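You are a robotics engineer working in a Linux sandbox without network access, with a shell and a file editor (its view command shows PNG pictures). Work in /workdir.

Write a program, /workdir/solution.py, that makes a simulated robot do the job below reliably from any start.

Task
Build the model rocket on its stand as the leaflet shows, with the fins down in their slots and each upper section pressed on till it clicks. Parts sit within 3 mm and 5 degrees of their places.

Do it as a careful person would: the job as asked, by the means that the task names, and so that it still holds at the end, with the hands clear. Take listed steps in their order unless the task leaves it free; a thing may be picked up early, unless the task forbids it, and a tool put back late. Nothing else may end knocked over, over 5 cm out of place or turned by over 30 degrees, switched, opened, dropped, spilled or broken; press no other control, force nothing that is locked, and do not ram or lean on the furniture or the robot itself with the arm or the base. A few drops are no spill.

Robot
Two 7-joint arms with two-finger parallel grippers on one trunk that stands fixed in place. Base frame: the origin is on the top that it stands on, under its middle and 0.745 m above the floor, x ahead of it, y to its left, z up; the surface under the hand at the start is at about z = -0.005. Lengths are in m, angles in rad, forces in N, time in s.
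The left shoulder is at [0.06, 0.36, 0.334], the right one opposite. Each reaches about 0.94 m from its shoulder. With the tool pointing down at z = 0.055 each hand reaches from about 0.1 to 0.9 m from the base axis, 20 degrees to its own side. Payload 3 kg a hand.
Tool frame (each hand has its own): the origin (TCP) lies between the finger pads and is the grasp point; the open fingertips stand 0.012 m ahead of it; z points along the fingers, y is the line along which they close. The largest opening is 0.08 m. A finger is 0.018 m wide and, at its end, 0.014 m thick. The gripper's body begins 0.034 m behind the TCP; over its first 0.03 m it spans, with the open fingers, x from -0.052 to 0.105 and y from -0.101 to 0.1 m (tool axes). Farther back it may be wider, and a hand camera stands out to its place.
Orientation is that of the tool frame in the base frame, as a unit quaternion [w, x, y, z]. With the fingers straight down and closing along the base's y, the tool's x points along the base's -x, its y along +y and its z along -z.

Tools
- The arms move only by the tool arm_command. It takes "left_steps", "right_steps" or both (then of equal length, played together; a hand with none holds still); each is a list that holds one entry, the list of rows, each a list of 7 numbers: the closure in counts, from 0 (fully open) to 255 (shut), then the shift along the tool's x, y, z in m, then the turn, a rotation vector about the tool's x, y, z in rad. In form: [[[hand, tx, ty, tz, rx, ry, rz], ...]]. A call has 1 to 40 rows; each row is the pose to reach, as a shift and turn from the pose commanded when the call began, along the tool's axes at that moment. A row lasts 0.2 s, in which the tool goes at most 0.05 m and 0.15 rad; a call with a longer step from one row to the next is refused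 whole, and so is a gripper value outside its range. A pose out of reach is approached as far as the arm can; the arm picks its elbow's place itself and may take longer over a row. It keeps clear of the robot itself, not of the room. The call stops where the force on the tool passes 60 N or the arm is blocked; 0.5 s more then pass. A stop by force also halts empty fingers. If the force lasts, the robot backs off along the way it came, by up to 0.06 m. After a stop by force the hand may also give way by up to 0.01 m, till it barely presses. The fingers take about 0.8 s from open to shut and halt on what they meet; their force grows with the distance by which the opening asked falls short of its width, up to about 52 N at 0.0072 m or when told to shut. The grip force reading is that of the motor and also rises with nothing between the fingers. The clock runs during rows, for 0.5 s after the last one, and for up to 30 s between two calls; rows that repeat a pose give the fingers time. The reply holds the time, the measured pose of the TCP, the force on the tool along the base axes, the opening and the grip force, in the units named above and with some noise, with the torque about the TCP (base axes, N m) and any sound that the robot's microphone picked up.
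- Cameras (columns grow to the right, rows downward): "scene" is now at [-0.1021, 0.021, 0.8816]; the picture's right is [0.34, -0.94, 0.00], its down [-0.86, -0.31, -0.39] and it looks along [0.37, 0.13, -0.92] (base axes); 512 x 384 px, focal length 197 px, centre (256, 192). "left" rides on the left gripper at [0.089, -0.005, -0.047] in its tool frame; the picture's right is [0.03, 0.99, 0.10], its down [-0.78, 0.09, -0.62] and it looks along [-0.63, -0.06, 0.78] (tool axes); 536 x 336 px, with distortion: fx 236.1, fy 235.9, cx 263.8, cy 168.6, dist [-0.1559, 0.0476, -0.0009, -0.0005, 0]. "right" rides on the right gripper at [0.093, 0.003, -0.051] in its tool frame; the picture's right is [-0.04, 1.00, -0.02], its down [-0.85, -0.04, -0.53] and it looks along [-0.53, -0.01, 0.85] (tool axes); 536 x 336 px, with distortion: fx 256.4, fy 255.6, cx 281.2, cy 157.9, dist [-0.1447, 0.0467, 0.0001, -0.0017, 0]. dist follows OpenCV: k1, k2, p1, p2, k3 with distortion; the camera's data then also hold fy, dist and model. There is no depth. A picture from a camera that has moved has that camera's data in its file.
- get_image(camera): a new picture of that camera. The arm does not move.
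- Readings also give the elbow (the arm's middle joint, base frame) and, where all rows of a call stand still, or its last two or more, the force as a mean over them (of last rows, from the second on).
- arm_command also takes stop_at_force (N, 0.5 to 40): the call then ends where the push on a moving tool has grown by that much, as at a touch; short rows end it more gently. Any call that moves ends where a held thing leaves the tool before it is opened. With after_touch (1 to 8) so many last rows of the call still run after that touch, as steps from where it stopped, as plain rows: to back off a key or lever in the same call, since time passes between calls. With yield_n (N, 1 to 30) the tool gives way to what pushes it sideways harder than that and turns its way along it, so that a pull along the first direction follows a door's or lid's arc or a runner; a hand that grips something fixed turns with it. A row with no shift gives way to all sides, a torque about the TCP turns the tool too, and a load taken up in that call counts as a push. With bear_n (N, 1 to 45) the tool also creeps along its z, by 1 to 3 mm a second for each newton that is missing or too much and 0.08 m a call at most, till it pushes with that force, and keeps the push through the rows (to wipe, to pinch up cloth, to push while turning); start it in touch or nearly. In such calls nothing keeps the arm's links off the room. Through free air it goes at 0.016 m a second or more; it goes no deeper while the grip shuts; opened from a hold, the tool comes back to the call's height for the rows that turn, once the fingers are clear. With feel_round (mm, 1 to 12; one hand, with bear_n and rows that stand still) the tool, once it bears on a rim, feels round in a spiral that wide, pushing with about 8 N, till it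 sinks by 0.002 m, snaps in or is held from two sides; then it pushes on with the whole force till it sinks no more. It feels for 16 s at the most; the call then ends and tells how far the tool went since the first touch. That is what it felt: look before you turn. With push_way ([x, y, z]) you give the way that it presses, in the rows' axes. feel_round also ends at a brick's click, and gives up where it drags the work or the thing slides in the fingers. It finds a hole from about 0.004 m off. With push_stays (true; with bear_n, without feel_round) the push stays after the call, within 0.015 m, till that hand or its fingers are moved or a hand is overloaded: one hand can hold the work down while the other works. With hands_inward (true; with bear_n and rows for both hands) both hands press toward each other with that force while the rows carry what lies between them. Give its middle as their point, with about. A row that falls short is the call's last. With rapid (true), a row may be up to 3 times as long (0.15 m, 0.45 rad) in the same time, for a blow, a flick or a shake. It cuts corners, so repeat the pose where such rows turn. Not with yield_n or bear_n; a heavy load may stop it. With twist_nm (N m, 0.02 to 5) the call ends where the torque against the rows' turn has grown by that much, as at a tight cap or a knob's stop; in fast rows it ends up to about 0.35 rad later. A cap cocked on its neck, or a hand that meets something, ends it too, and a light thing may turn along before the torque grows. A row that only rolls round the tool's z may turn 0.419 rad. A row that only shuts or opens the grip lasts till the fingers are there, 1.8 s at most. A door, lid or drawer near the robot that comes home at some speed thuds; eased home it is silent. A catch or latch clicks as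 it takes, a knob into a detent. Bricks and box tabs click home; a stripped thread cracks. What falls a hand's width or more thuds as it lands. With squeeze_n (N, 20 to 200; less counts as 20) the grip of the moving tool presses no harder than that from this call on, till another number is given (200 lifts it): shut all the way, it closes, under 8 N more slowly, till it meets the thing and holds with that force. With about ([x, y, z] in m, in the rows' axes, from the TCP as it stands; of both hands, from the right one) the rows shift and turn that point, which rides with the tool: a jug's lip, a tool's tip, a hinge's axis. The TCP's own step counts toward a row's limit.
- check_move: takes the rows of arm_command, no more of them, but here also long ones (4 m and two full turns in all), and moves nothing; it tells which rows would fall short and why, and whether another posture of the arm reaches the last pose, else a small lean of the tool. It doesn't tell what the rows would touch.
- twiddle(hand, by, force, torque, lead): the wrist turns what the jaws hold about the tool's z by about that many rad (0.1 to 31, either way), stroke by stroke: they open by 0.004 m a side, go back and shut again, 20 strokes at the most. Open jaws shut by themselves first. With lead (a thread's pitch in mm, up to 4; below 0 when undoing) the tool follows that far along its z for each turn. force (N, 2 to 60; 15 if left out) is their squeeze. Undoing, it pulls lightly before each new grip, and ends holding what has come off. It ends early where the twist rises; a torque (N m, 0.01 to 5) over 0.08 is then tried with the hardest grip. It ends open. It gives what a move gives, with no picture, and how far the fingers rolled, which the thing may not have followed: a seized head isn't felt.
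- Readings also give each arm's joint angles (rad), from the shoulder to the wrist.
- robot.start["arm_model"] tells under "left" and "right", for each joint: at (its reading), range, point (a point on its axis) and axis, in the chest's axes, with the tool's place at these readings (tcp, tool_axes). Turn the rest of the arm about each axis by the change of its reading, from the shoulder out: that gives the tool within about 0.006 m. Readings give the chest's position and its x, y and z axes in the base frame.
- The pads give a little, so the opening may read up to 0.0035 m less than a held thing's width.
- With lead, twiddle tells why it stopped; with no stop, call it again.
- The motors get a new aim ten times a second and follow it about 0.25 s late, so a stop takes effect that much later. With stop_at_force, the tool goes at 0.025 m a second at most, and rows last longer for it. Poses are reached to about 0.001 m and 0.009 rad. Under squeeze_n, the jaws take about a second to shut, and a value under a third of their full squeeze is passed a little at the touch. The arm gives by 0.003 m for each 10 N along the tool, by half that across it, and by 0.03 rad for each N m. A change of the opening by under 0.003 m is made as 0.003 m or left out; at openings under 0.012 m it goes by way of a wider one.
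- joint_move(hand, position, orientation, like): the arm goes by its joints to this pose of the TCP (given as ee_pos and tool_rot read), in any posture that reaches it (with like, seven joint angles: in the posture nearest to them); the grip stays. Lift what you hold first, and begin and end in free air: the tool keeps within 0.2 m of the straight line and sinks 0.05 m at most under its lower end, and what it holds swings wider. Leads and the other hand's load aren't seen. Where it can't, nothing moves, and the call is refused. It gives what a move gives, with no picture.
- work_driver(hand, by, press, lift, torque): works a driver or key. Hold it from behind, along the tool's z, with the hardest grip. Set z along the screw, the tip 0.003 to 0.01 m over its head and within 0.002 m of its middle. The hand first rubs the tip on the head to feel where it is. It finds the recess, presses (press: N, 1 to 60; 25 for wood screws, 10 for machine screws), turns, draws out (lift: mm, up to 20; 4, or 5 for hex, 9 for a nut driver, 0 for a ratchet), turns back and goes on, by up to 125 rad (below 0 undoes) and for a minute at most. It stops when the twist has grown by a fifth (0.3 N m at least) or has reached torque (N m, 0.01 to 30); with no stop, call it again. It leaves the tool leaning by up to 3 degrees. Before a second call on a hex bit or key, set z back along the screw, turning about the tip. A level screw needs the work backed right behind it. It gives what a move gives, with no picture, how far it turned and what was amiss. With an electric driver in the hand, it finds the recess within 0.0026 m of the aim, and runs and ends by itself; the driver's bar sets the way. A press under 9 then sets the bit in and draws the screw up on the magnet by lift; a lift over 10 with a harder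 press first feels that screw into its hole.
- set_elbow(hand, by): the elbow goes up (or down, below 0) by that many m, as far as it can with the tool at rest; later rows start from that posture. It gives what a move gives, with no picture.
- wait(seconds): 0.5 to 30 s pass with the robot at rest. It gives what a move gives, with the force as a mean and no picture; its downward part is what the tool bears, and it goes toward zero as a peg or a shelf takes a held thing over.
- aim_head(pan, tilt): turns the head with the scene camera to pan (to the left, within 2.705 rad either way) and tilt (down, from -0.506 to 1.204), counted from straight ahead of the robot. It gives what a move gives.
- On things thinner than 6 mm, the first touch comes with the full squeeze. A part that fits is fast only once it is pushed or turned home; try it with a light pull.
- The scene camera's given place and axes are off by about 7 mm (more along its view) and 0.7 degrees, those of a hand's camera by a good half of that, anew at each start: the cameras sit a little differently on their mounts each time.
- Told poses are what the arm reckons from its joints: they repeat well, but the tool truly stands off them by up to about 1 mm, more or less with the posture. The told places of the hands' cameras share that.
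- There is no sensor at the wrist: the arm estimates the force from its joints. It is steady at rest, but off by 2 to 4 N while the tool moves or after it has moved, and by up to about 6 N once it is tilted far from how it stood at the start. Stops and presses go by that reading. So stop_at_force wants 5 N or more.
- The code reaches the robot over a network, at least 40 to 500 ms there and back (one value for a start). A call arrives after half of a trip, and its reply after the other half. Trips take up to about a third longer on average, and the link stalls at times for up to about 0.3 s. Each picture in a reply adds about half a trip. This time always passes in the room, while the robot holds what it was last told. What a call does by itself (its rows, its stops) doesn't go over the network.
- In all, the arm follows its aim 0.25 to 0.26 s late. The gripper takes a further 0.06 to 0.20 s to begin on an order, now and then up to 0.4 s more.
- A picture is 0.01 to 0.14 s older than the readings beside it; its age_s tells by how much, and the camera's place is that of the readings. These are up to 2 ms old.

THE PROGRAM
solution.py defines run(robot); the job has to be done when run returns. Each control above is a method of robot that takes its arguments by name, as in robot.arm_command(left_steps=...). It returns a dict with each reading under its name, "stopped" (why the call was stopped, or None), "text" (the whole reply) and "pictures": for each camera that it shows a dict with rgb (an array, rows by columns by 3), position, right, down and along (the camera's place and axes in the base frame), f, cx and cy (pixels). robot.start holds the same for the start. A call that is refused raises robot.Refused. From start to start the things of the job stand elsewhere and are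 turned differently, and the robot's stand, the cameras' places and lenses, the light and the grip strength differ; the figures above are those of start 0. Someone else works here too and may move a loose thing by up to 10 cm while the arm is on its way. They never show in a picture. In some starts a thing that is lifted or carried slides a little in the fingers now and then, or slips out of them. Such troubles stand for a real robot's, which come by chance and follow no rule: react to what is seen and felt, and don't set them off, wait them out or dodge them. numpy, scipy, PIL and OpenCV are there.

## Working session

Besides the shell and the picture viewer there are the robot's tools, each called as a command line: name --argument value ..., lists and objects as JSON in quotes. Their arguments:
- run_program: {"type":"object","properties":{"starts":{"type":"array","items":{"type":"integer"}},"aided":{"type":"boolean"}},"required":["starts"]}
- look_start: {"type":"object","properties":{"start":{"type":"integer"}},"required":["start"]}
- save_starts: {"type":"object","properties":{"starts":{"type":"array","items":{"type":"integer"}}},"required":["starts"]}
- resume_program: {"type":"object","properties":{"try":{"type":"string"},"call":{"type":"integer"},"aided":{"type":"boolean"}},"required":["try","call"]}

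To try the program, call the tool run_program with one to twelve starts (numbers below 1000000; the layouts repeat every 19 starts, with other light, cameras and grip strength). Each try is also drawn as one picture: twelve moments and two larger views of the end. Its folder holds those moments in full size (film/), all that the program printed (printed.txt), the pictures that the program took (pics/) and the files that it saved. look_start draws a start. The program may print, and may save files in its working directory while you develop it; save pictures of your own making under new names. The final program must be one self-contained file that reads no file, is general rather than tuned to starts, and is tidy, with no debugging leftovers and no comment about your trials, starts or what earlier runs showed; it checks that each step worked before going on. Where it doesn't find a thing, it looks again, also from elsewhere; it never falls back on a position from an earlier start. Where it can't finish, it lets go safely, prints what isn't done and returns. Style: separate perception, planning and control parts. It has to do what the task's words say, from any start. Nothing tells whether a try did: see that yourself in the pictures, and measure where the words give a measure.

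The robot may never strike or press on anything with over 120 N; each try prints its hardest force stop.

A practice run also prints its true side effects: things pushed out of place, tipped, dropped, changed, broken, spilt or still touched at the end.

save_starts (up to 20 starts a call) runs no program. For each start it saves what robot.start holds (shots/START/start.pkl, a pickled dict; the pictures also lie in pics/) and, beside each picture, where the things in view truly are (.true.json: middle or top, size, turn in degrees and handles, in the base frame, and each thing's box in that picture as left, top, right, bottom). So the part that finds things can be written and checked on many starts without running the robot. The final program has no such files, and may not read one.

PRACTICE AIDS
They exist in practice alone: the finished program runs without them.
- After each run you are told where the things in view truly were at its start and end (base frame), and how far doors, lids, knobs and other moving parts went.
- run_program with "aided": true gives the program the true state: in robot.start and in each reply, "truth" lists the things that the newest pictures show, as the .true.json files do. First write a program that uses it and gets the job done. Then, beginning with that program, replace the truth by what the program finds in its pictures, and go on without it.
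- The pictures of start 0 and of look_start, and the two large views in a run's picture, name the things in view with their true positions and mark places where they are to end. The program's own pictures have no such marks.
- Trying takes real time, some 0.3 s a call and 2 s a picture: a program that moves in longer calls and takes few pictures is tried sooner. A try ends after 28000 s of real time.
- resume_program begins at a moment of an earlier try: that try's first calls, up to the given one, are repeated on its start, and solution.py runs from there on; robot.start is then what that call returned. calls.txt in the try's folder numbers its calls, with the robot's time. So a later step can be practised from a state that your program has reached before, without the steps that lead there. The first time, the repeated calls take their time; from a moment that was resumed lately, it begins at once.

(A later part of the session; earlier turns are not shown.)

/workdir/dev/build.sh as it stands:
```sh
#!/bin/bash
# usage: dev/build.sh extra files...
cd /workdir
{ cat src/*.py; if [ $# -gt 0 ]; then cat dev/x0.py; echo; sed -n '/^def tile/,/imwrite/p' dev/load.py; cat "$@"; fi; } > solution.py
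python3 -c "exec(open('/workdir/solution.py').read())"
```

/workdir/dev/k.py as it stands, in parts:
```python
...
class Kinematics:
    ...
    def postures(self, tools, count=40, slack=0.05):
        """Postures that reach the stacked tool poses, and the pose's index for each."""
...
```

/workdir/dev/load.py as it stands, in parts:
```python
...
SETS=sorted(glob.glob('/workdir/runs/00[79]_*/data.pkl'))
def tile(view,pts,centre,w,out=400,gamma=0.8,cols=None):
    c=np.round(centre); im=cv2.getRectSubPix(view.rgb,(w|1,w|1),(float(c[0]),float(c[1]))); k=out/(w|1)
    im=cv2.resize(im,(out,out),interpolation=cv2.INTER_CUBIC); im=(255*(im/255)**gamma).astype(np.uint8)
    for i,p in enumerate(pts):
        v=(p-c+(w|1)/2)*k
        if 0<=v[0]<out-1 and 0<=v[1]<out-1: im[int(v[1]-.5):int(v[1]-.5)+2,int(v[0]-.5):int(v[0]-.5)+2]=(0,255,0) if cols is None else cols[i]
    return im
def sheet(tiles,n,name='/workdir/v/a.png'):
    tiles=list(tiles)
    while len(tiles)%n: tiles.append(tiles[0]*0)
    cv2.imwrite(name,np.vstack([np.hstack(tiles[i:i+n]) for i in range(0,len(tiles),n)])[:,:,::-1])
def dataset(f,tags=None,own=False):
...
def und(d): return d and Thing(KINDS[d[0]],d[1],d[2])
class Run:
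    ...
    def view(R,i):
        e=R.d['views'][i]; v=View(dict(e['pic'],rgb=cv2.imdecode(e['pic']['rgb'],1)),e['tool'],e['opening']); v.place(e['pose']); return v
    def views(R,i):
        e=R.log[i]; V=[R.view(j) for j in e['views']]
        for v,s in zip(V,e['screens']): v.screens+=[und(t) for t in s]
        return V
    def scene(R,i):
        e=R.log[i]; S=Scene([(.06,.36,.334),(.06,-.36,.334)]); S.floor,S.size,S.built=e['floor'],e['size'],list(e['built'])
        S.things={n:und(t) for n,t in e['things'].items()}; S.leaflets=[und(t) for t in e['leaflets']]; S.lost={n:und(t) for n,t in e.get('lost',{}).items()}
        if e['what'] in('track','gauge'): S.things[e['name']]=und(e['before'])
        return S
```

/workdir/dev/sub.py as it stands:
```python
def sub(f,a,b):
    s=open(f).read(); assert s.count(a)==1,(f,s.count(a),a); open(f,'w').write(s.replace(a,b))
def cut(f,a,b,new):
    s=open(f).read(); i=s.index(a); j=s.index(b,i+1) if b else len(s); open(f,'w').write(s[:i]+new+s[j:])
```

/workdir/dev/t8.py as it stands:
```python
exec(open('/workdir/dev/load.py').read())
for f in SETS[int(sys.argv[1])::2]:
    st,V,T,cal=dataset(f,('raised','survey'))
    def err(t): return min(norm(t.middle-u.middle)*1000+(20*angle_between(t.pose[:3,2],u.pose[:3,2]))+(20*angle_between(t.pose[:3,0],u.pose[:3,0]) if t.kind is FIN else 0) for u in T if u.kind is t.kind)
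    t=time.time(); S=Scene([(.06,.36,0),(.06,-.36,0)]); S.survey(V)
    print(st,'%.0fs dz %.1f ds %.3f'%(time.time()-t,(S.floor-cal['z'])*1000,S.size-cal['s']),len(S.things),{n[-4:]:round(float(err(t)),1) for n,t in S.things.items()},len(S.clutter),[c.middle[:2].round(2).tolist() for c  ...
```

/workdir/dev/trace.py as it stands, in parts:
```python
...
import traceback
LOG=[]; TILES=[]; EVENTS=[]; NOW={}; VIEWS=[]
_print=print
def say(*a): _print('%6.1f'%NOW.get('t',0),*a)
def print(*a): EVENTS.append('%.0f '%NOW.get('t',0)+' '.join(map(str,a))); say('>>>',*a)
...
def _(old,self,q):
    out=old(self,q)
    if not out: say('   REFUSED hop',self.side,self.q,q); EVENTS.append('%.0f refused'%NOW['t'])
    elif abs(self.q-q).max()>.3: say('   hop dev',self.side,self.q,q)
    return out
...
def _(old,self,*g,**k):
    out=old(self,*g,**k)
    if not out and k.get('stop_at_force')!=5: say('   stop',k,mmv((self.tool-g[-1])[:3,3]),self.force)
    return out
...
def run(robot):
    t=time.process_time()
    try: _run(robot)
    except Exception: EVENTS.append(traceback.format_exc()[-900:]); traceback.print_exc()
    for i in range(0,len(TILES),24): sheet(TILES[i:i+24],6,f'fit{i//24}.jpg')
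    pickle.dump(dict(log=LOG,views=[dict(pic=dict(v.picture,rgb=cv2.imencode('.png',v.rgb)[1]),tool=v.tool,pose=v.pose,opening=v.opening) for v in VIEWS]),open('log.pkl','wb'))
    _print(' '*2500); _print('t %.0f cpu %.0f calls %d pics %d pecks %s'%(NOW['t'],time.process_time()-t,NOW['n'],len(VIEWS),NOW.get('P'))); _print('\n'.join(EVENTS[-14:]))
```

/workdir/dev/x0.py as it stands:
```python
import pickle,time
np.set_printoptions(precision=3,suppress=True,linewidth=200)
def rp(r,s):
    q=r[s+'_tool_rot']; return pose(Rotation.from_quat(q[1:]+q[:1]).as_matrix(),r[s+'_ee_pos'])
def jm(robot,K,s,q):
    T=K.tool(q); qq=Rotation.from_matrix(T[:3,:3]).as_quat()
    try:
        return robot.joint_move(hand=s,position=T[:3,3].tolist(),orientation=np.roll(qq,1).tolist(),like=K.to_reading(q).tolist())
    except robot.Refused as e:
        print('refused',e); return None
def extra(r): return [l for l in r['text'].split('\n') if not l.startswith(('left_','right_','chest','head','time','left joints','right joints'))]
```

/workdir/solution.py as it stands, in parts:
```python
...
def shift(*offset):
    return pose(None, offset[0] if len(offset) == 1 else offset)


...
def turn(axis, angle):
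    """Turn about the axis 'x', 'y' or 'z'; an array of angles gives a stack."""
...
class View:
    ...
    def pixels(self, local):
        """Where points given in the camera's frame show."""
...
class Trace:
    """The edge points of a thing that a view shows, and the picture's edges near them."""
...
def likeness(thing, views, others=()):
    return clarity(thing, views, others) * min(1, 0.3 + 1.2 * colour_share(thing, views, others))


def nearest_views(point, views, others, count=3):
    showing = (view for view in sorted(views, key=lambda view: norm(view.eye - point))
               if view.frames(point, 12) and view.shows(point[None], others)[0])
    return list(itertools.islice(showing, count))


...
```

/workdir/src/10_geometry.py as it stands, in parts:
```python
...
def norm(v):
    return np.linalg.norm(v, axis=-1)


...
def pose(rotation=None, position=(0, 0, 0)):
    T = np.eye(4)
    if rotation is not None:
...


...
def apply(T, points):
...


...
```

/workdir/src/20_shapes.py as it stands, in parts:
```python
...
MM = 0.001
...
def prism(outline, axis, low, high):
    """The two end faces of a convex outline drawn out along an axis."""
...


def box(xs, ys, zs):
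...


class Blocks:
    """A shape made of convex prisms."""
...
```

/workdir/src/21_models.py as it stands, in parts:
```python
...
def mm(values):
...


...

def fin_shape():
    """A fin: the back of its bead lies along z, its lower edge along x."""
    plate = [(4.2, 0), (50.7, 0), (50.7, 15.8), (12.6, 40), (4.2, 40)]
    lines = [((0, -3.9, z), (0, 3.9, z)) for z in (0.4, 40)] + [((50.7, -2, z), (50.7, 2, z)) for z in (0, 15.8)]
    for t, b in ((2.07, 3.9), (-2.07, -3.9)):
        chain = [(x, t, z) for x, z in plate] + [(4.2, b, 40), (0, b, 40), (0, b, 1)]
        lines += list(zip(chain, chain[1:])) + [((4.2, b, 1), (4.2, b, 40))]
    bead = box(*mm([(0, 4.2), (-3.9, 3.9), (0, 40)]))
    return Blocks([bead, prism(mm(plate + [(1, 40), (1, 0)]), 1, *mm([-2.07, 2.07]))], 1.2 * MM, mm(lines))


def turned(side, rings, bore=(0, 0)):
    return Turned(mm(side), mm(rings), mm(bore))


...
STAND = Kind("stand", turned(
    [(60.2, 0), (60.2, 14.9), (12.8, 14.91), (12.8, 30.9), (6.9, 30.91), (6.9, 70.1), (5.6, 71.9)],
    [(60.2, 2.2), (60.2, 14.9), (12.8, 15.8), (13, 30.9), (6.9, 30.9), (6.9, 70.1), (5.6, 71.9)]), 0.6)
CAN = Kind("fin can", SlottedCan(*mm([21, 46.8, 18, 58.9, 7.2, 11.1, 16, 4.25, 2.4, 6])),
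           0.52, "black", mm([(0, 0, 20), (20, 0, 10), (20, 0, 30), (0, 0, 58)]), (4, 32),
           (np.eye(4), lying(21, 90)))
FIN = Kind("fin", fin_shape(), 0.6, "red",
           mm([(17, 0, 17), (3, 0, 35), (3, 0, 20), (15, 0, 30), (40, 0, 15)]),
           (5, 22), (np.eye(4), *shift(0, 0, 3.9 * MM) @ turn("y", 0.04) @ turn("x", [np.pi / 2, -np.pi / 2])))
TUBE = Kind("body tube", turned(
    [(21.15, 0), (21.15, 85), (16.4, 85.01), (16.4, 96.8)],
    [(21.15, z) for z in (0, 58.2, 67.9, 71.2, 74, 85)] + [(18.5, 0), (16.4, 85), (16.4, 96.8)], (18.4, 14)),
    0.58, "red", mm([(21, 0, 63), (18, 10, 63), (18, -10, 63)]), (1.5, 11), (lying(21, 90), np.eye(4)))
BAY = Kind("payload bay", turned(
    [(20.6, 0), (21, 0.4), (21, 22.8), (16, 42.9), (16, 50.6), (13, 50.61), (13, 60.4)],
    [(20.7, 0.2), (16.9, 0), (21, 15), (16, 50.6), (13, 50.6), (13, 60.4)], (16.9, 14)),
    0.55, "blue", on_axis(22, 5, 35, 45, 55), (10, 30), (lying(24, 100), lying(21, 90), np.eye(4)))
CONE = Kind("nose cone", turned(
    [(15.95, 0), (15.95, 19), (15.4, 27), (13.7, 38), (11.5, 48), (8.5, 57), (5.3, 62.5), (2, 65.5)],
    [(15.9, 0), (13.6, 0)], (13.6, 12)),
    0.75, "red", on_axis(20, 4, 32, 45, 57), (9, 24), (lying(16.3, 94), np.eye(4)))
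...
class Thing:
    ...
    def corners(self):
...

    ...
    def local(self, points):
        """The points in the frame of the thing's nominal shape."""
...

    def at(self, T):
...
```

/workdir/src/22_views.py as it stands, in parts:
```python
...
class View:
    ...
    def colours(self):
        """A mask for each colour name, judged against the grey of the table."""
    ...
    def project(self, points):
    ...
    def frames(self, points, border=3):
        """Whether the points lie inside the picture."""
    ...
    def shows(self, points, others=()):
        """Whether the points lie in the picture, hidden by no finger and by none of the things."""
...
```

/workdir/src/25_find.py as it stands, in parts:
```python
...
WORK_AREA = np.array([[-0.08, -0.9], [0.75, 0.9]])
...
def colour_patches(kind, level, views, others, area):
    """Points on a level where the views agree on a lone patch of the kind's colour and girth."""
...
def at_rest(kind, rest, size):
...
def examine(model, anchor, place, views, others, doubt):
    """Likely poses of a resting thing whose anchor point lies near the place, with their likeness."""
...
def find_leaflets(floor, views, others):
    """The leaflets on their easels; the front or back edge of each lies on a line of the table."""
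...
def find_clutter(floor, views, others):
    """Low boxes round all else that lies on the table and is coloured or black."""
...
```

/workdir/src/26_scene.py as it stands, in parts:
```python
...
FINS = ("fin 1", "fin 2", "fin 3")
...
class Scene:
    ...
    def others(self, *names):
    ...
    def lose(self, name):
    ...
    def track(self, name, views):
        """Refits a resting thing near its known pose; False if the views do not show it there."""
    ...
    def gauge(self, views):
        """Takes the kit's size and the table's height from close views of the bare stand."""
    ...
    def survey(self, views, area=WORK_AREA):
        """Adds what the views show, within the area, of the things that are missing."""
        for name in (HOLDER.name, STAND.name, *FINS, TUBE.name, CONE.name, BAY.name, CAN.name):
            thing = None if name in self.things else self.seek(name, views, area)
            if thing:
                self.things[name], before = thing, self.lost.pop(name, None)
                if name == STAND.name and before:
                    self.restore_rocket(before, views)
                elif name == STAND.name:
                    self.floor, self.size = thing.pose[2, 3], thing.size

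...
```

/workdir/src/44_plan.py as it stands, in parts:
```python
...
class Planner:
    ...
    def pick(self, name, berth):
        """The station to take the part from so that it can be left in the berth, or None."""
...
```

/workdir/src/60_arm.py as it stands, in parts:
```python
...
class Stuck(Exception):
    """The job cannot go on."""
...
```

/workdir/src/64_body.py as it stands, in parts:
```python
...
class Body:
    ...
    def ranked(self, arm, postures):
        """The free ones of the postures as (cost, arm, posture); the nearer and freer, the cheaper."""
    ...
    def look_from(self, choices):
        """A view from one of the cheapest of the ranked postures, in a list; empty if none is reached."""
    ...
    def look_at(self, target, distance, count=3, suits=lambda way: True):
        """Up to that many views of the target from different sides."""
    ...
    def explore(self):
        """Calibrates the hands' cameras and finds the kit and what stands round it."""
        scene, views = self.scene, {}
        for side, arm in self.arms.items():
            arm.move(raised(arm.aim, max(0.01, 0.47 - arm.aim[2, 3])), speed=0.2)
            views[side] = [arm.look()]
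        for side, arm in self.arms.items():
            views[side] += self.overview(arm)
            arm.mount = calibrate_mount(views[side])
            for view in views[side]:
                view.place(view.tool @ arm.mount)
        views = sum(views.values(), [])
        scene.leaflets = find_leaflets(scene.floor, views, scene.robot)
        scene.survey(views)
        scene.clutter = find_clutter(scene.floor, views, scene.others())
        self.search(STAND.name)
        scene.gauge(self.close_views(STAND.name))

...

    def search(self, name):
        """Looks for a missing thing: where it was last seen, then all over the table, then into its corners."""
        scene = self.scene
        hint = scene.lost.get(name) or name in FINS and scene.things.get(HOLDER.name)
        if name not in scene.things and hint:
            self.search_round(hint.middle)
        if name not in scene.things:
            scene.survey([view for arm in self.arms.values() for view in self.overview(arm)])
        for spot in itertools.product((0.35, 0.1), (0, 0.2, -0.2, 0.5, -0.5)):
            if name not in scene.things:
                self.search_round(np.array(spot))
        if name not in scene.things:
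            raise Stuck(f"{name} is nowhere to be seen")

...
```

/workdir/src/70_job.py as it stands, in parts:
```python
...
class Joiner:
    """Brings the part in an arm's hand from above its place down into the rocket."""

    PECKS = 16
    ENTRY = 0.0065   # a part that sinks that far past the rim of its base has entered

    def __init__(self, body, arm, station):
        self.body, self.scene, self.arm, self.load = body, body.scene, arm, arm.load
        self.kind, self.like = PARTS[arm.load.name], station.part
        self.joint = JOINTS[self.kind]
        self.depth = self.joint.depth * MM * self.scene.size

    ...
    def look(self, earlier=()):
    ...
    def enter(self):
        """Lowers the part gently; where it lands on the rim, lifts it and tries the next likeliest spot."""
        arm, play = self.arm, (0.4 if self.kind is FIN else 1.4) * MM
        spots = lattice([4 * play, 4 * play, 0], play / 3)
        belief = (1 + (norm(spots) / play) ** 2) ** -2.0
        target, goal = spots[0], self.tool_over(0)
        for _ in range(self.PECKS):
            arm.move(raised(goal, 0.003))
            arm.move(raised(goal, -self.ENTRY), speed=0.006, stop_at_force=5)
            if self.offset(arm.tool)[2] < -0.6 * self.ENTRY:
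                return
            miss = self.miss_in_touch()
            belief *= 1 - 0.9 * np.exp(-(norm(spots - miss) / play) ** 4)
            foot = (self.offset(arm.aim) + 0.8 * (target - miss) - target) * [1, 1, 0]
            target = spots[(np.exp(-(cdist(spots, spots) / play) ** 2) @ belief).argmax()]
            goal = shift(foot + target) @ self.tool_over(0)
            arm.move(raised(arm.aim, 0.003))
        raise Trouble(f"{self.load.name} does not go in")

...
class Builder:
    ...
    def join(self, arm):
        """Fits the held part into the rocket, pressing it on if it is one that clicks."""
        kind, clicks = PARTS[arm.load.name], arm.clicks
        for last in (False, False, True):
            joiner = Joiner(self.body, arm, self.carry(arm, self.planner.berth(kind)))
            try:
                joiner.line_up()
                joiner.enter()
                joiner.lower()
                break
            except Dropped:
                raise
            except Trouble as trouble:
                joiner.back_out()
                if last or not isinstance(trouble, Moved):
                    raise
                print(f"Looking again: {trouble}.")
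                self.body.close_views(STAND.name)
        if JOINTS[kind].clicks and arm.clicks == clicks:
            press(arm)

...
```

View /workdir/v/a.png

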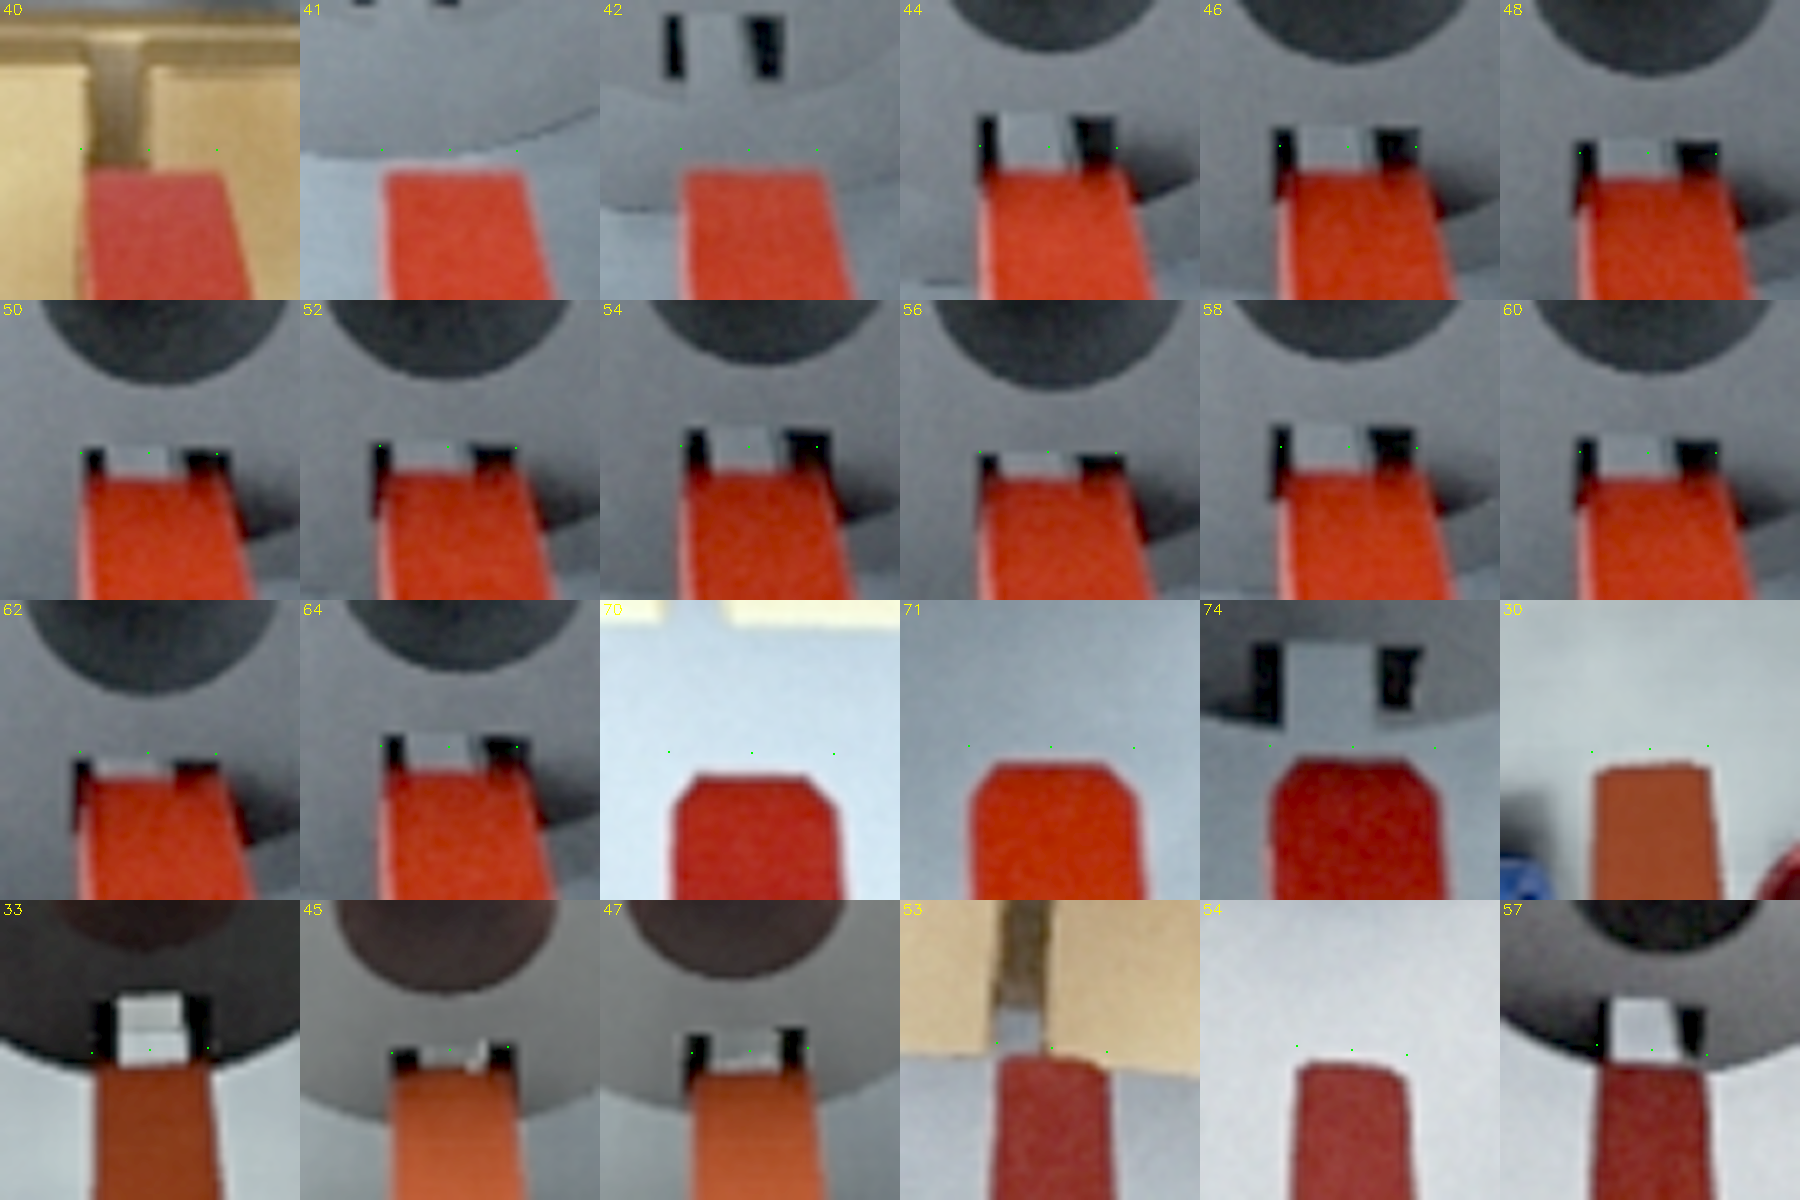

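```bash
cd /workdir && export OMP_NUM_THREADS=1 OPENBLAS_NUM_THREADS=1 && cat > dev/z.py <<'E'
exec(open('/workdir/dev/load.py').read())
T=[]
def cand(v,t):
    e=t.local(v.eye); d=norm(e); 
    if v.frames(t.pose[:3,3],20) and v.shows(t.pose[None,:3,3])[0] and abs(e[1])/d>.5: T.append((d/(abs(e[1])/d),tile(v,v.project(apply(t.scaled,mm([(0,y,0) for y in (-3.9,3.9)]+[(x,2*np.sign(e[1]),0) for x in (4,8,12)]))),v.project(t.pose[:3,3]),40,300,.6)))
for f in SETS:
    st,V,TT,cal=dataset(f)
    for v in V:
        for t in TT:
            if t.kind is FIN and v.tool is not None: cand(v,t)
for run in ('016_start3','016_start0'):
    R=Run(run)
    for i,e in enumerate(R.log):
        if e['what']=='track':
            for n in FINS:
                if n in e['things'] and n not in e['built']: cand(R.view(e['views'][-1]),und(e['things'][n]))
T.sort(key=lambda x:x[0]); sheet([t[1] for t in T[:24]],6)
for run in ('016_start3','016_start0'):
    R=Run(run); V=R.views(0); S=R.scene(1)
    p=np.array({'016_start3':[0.18, -0.132, 0.011],'016_start0':[0.369, 0.06, 0.013]}[run])
    print(run,S.floor,S.size,[ (pick(v.smooth,v.project(p[None]))[0].round().tolist(),float(pick(v.colours['blue'],v.project(p[None]))[0])) for v in V if v.shows(p[None],S.others())[0]])
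    m=at_rest(BAY,BAY.rests[0],S.size); a=apply(m.scaled,BAY.spots[0]); P=colour_patches(BAY,S.floor+a[2],V,S.others(),WORK_AREA); print(P)
    for pl in P:
        if norm(pl-p)<.05: print([(round(x,2),t.middle) for x,t in examine(m,a,pl,V,S.others(),(.001,0))])
E
python3 dev/z.py
```

```text
016_start3 -0.008530036012434648 1.0511398559183698 [([101.0, 166.0, 255.0], 1.0), ([105.0, 161.0, 254.0], 1.0), ([69.0, 138.0, 231.0], 1.0), ([77.0, 178.0, 255.0], 1.0), ([72.0, 153.0, 254.0], 1.0), ([61.0, 144.0, 255.0], 1.0)]
[[ 0.182 -0.133  0.013]
 [ 0.197 -0.349  0.013]
 [ 0.209 -0.368  0.013]
 [ 0.174 -0.355  0.013]
 [ 0.153 -0.365  0.013]
 [ 0.138 -0.389  0.013]
 [ 0.225 -0.391  0.013]
 [ 0.221 -0.424  0.013]
 [ 0.13  -0.411  0.013]
 [ 0.189 -0.449  0.013]
 [ 0.144 -0.437  0.013]
 [ 0.166 -0.452  0.013]]
[(np.float64(0.5), array([ 0.184, -0.146,  0.011])), (np.float64(0.47), array([ 0.184, -0.147,  0.011])), (np.float64(0.42), array([ 0.185, -0.147,  0.011]))]
016_start0 -0.0052967238550811445 0.9612197216838994 [([108.0, 176.0, 224.0], 1.0), ([79.0, 141.0, 197.0], 1.0), ([76.0, 159.0, 225.0], 1.0), ([93.0, 159.0, 208.0], 1.0), ([95.0, 159.0, 207.0], 1.0), ([143.0, 190.0, 221.0], 1.0), ([140.0, 189.0, 224.0], 1.0), ([154.0, 192.0, 217.0], 0.26171875)]
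[[ 0.37   0.05   0.014]
 [ 0.373  0.086  0.014]
 [ 0.202 -0.299  0.014]
 [ 0.241 -0.334  0.014]
 [ 0.177 -0.31   0.014]
 [ 0.248 -0.356  0.014]
 [ 0.162 -0.329  0.014]
 [ 0.242 -0.378  0.014]
 [ 0.156 -0.351  0.014]
 [ 0.151 -0.374  0.014]
 [ 0.169 -0.392  0.014]
 [ 0.224 -0.398  0.014]
 [ 0.195 -0.406  0.014]
 [ 0.223 -0.313  0.014]
 [-0.029 -0.139  0.014]]
[(np.float64(0.23), array([0.368, 0.063, 0.013])), (np.float64(0.36), array([0.364, 0.07 , 0.012]))]
[(np.float64(0.39), array([0.38 , 0.076, 0.013])), (np.float64(0.33), array([0.369, 0.074, 0.013])), (np.float64(0.23), array([0.363, 0.069, 0.013]))]
```

View /workdir/v/a.png

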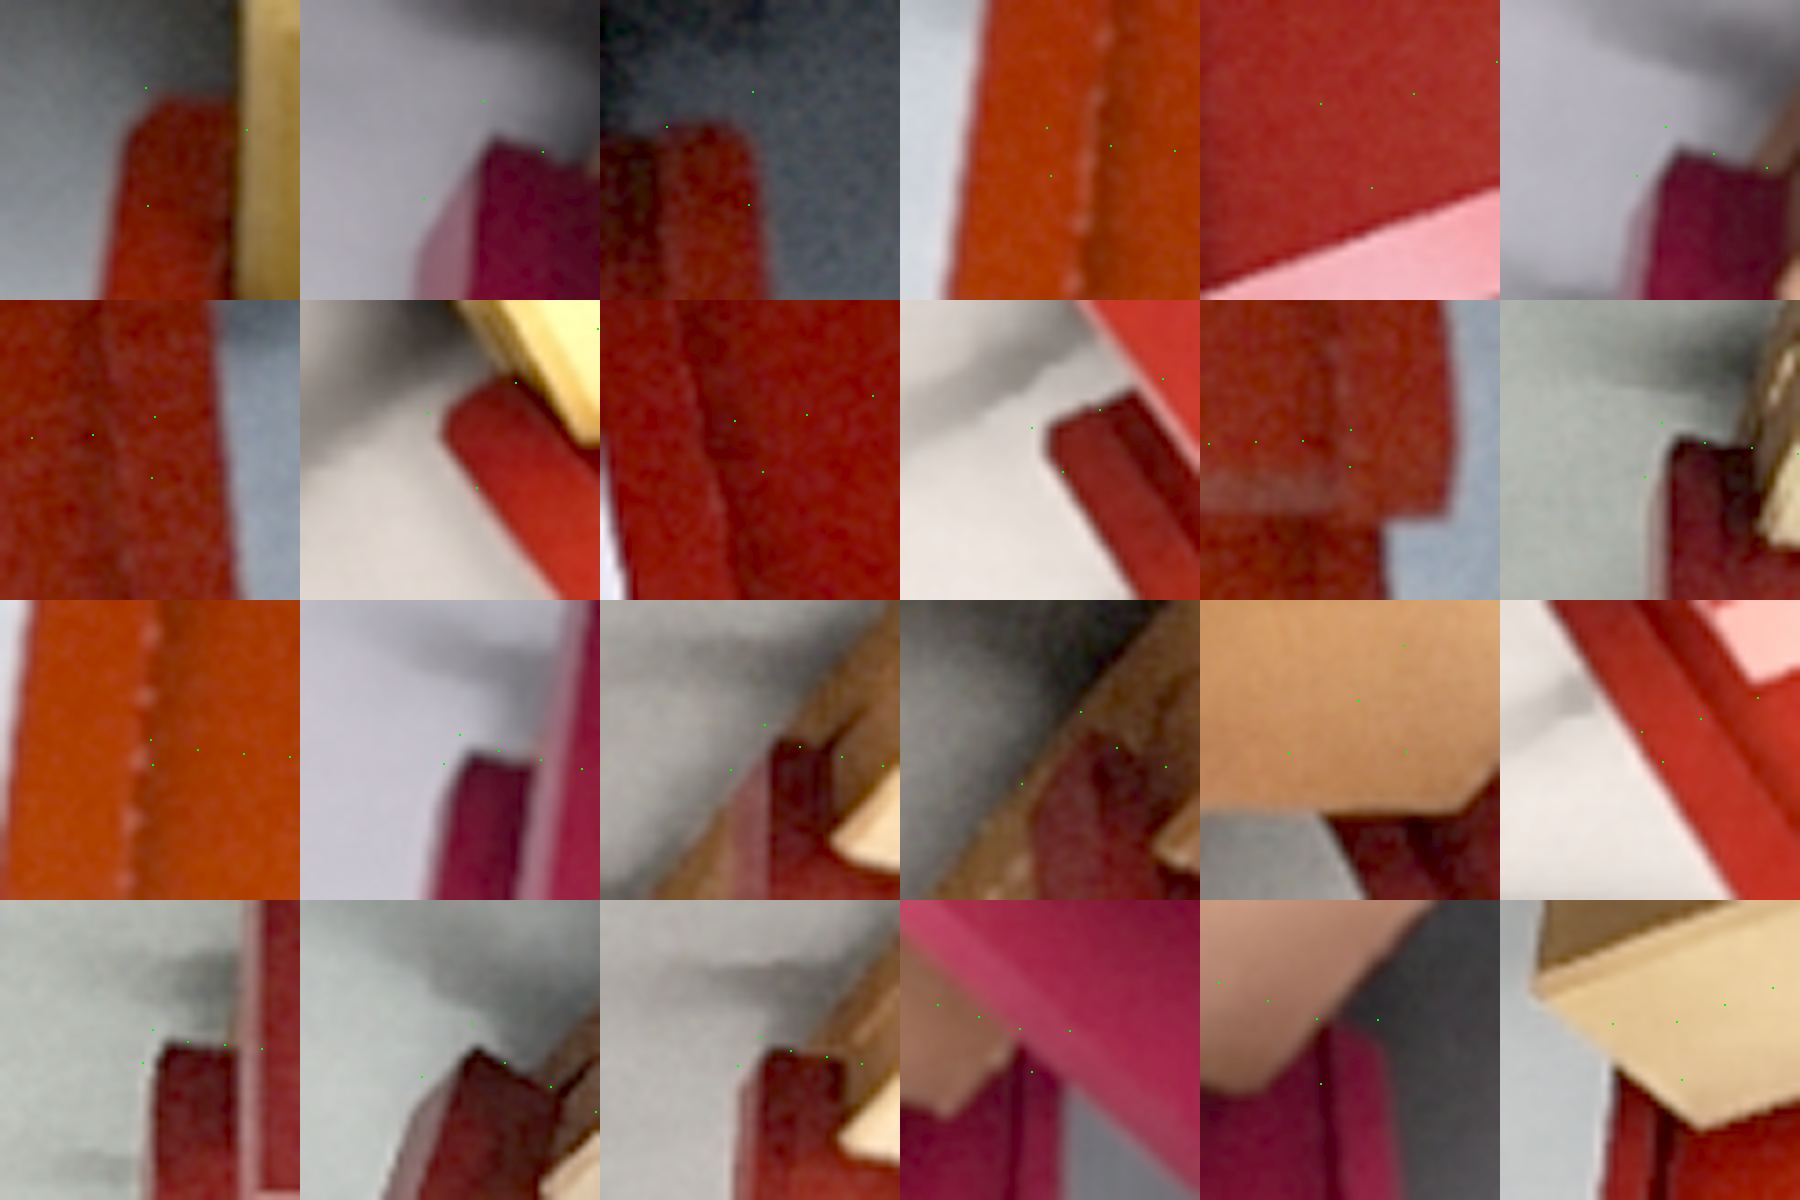

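```bash
cd /workdir && export OMP_NUM_THREADS=1 OPENBLAS_NUM_THREADS=1 && cat > dev/z.py <<'E'
exec(open('/workdir/dev/load.py').read())
T=[]
for run in ('016_start3','016_start0'):
    R=Run(run); V=R.views(0); S=R.scene(1)
    p,yaw={'016_start3':([0.18, -0.132, 0.011],107),'016_start0':([0.369, 0.06, 0.013],-77)}[run]; p=np.array(p)
    th=at_rest(BAY,BAY.rests[0],S.size); th=th.at(shift(0,0,S.floor)@turn('z',np.radians(yaw))@th.pose); print(th.middle,th.corners[:,2].min()-S.floor); th=th.at(shift((p-th.middle)*[1,1,0])@th.pose)
    print(likeness(th,V,S.others()))
    for v in nearest_views(p,V,S.others(),6): T.append(tile(v,Trace(v,th).pixels[::2],v.project(p),70,300,.8))
sheet(T,6)
for k in (CAN,FIN,TUBE,BAY,CONE):
    print(k.name,[round(at_rest(k,r,1).corners[:,2].min()*1000,2) for r in k.rests])
E
python3 dev/z.py; grep -n "lying(24\|lying(2[01]" old/*/21_models.py runs/011_start0/solution.py | head
```

```text
[-0.009  0.03   0.011] -0.0006728779960739305
0.7299594096257431
[ 0.006 -0.028  0.013] -0.0006153164076804218
0.7602688499097415
fin can [np.float64(0.0), np.float64(0.0)]
fin [np.float64(0.0), np.float64(-0.2), np.float64(-0.2)]
body tube [np.float64(-0.15), np.float64(0.0)]
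payload bay [np.float64(-0.64), np.float64(0.0), np.float64(0.0)]
nose cone [np.float64(-0.95), np.float64(0.0)]
old/src_0104_1510/21_models.py:86:           (np.eye(4), lying(21, 90)))
old/src_0104_1510/21_models.py:94:    0.58, "red", mm([(21, 0, 63), (18, 10, 63), (18, -10, 63)]), (1.5, 11), (lying(21, 90), np.eye(4)))
old/src_0104_1510/21_models.py:98:    0.55, "blue", on_axis(22, 5, 35, 45, 55), (10, 30), (lying(24, 100), lying(21, 90), np.eye(4)))
runs/011_start0/solution.py:346:           (np.eye(4), lying(21, 90)))
runs/011_start0/solution.py:354:    0.58, "red", mm([(21, 0, 63), (18, 10, 63), (18, -10, 63)]), (1.5, 11), (lying(21, 90), np.eye(4)))
runs/011_start0/solution.py:358:    0.55, "blue", on_axis(22, 5, 35, 45, 55), (10, 30), (lying(24, 100), lying(21, 90), np.eye(4)))
```

View /workdir/v/a.png

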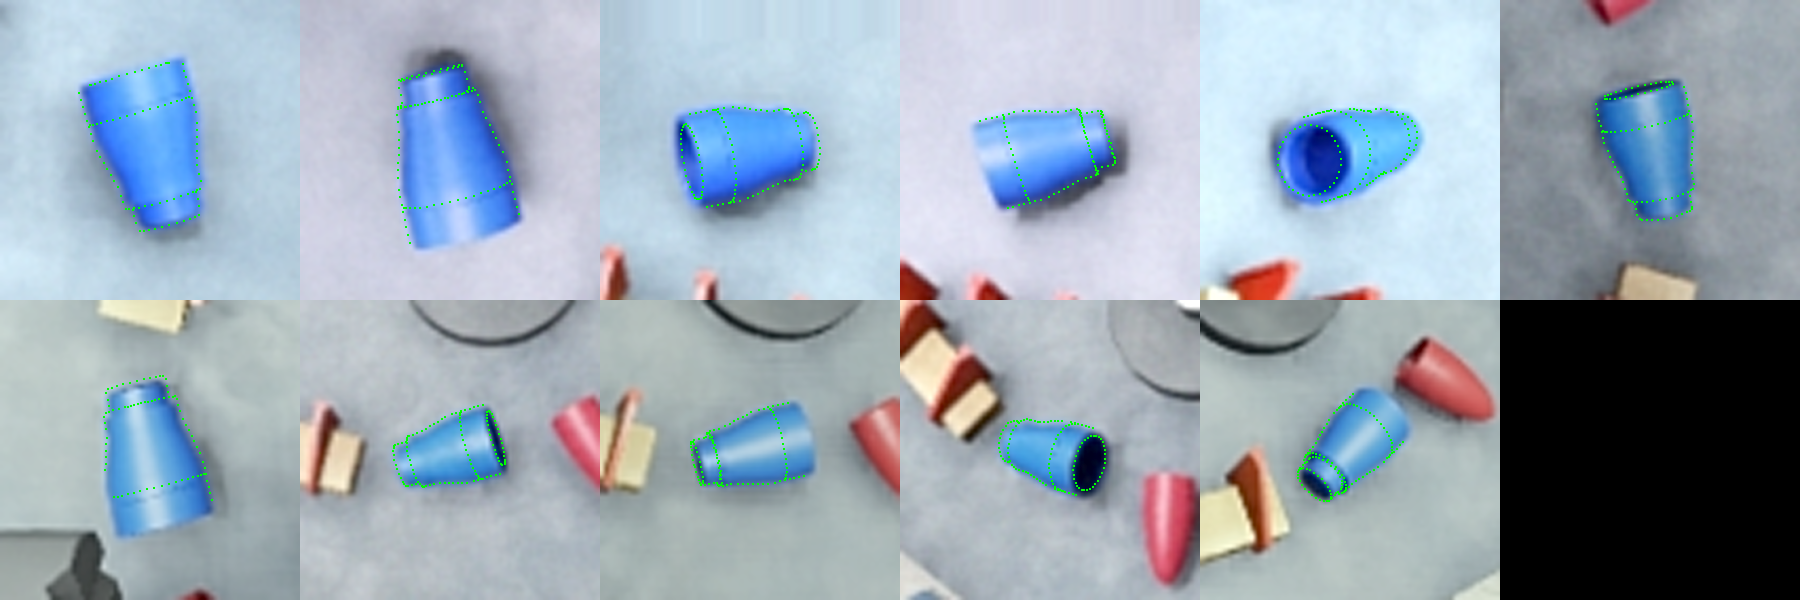

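```bash
cd /workdir && export OMP_NUM_THREADS=1 OPENBLAS_NUM_THREADS=1 && cat > /tmp/e.py <<'E'
exec(open('/workdir/dev/sub.py').read())
f='/workdir/src/21_models.py'
sub(f,"[(20.7, 0.2), (16.9, 0), (21, 15), (16, 50.6)","[(21, 0.4), (16.9, 0), (16, 50.6)")
cut(f,'def fin_shape','def turned','''def fin_shape():
    """A fin: the back of its bead lies along z, its lower edge along x. The bead's foot tapers."""
    plate = [(4.2, 0), (50.7, 0), (50.7, 15.8), (12.6, 40), (4.2, 40)]
    lines = [((x, -y, z), (x, y, z)) for x, y, z in (
        (1.2, 2.7, 0), (0, 3.9, 3), (0, 3.9, 40), (50.7, 2, 0), (50.7, 2, 15.8))]
    for t, b, tip in ((2.07, 3.9, 2.7), (-2.07, -3.9, -2.7)):
        chain = [(x, t, z) for x, z in plate] + [(4.2, b, 40), (0, b, 40), (0, b, 3), (1.2, tip, 0)]
        lines += list(zip(chain, chain[1:])) + [((4.2, b, 3), (4.2, b, 40))]
    bead = box(*mm([(0, 4.2), (-3.9, 3.9), (3, 40)]))
    blade = prism(mm(plate + [(1.2, 40), (1.2, 0)]), 1, *mm([-2.07, 2.07]))
    return Blocks([bead, blade], 1.2 * MM, mm(lines))


''')
f='/workdir/src/26_scene.py'
sub(f,'''                if name == STAND.name and before:''','''                self.clutter = [box for box in self.clutter if norm(box.middle - thing.middle) > thing.reach]
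                if name == STAND.name and before:''')
sub(f,"[box for box in self.clutter if norm(box.middle","[lump for lump in self.clutter if norm(lump.middle")
f='/workdir/src/70_job.py'
sub(f,"speed=0.006, stop_at_force=5)\n            if self.offset","speed=0.006, stop_at_force=6 if self.kind is FIN else 11)\n            if self.offset")
sub(f,"PECKS = 16","PECKS = 25")
f='/workdir/dev/trace.py'
sub(f,"k.get('stop_at_force')!=5","k.get('stop_at_force') not in (6,11)")
sub(f,'''    out=old(self,q)
''','''    q0=self.q; jm=self.robot.joint_move
    class R:
        Refused=self.robot.Refused
        def joint_move(**k):
            try: return jm(**k)
            except R.Refused as e: say('   why',str(e)[:300]); raise
        wait=self.robot.wait
    robot,self.robot=self.robot,R
    try: out=old(self,q)
    finally: self.robot=robot
    HOPS.append((self.side,q0,q,self.q,out,NOW['t']))
''')
sub(f,"VIEWS=[]\n","VIEWS=[]; HOPS=[]\n")
sub(f,"dict(log=LOG,","dict(log=LOG,hops=HOPS,")
sub(f,"_print(' '*2500)","_print('\\n'*2500)")
sub('/workdir/dev/t8.py',"S.survey(V)","S.leaflets=find_leaflets(S.floor,V,S.robot); S.survey(V); S.clutter=find_clutter(S.floor,V,S.others())")
E
python3 /tmp/e.py; dev/build.sh dev/trace.py; (python3 dev/t8.py 0 > /tmp/a0 & python3 dev/t8.py 1 > /tmp/a1; wait); cat /tmp/a0 /tmp/a1
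```

```text
0 12s dz 0.1 ds 0.013 9 {'lder': 0.8, 'tand': 0.6, 'in 1': 0.5, 'in 2': 0.4, 'in 3': 0.4, 'tube': 0.2, 'cone': 0.8, ' bay': 1.1, ' can': 0.4} 11 []
6 11s dz 2.0 ds -0.029 9 {'lder': 0.7, 'tand': 1.0, 'in 1': 0.7, 'in 2': 0.9, 'in 3': 0.6, 'tube': 1.3, 'cone': 1.9, ' bay': 2.1, ' can': 0.6} 18 []
11 16s dz 0.5 ds -0.004 9 {'lder': 0.6, 'tand': 0.3, 'in 1': 0.4, 'in 2': 0.3, 'in 3': 0.4, 'tube': 0.3, 'cone': 0.4, ' bay': 1.0, ' can': 0.2} 5 []
14 13s dz -0.5 ds 0.012 9 {'lder': 0.9, 'tand': 0.3, 'in 1': 1.3, 'in 2': 1.2, 'in 3': 1.5, 'tube': 0.5, 'cone': 0.8, ' bay': 1.2, ' can': 0.2} 7 []
17 10s dz -0.0 ds -0.007 9 {'lder': 0.6, 'tand': 0.3, 'in 1': 1.1, 'in 2': 0.9, 'in 3': 0.9, 'tube': 0.5, 'cone': 1.2, ' bay': 1.1, ' can': 0.3} 10 []
3 11s dz 1.2 ds 0.006 9 {'lder': 1.1, 'tand': 1.5, 'in 1': 1.3, 'in 2': 1.2, 'in 3': 1.0, 'tube': 0.7, 'cone': 0.9, ' bay': 1.7, ' can': 0.4} 8 []
8 10s dz 1.4 ds 0.001 9 {'lder': 1.7, 'tand': 1.5, 'in 1': 2.2, 'in 2': 2.1, 'in 3': 1.1, 'tube': 1.1, 'cone': 1.4, ' bay': 2.0, ' can': 0.6} 14 []
1 12s dz -0.2 ds -0.003 9 {'lder': 1.7, 'tand': 0.5, 'in 1': 1.9, 'in 2': 1.8, 'in 3': 1.7, 'tube': 0.6, 'cone': 1.0, ' bay': 1.2, ' can': 1.0} 10 []
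10 10s dz -0.2 ds 0.002 9 {'lder': 1.6, 'tand': 0.4, 'in 1': 1.2, 'in 2': 0.9, 'in 3': 0.9, 'tube': 0.8, 'cone': 1.0, ' bay': 1.4, ' can': 0.7} 16 []
13 11s dz 0.1 ds 0.000 9 {'lder': 1.3, 'tand': 0.8, 'in 1': 1.1, 'in 2': 1.2, 'in 3': 1.3, 'tube': 1.2, 'cone': 1.0, ' bay': 0.9, ' can': 0.7} 10 []
16 17s dz 0.7 ds 0.010 9 {'lder': 0.3, 'tand': 1.2, 'in 1': 0.9, 'in 2': 0.8, 'in 3': 1.2, 'tube': 1.1, 'cone': 2.0, ' bay': 0.4, ' can': 0.8} 7 []
2 16s dz -0.8 ds 0.002 9 {'lder': 2.0, 'tand': 0.9, 'in 1': 1.9, 'in 2': 1.9, 'in 3': 1.7, 'tube': 1.2, 'cone': 2.1, ' bay': 1.7, ' can': 1.1} 6 []
5 12s dz 0.8 ds -0.005 9 {'lder': 0.8, 'tand': 0.9, 'in 1': 0.5, 'in 2': 0.5, 'in 3': 0.7, 'tube': 0.8, 'cone': 0.5, ' bay': 1.3, ' can': 0.3} 9 []
```

```bash
cd /workdir && cat > /tmp/e.py <<'E'
exec(open('/workdir/dev/sub.py').read())
f='/workdir/src/64_body.py'
cut(f,"        self.search(STAND.name)\n","    def search(self","""        views = self.close_views(STAND.name, self.stereo_views)
        if len(views) > 1:
            scene.gauge(views)

    def stereo_views(self, target, distance):
        \"\"\"A view of the target and more from either side with the hand not turned: they give true sizes.\"\"\"
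        views = self.look_at(target, distance, 1)
        arm = min(self.arms.values(), key=self.parked)
        for tool in [view.tool @ shift(0, aside, 0) for view in views for aside in (0.09, -0.09)]:
            views += self.look_from(self.ranked(arm, arm.kin.postures(tool[None], 60, 0.15)[0]))
        return views

    def close_views(self, name, look):
        \"\"\"Close views that show the thing; it is searched for if it is not where it was.\"\"\"
        for _ in range(3):
            self.search(name)
            views = look(self.scene.things[name].middle, 0.19)
            if views and self.scene.track(name, views):
                return views
            self.scene.lose(name)
        raise Stuck(f"the {name} cannot be made out")

""")
sub('/workdir/src/70_job.py',"self.body.close_views(STAND.name)","self.body.close_views(STAND.name, self.body.look_at)")
E
python3 /tmp/e.py; dev/build.sh dev/trace.py
```

```text
(no output)
```

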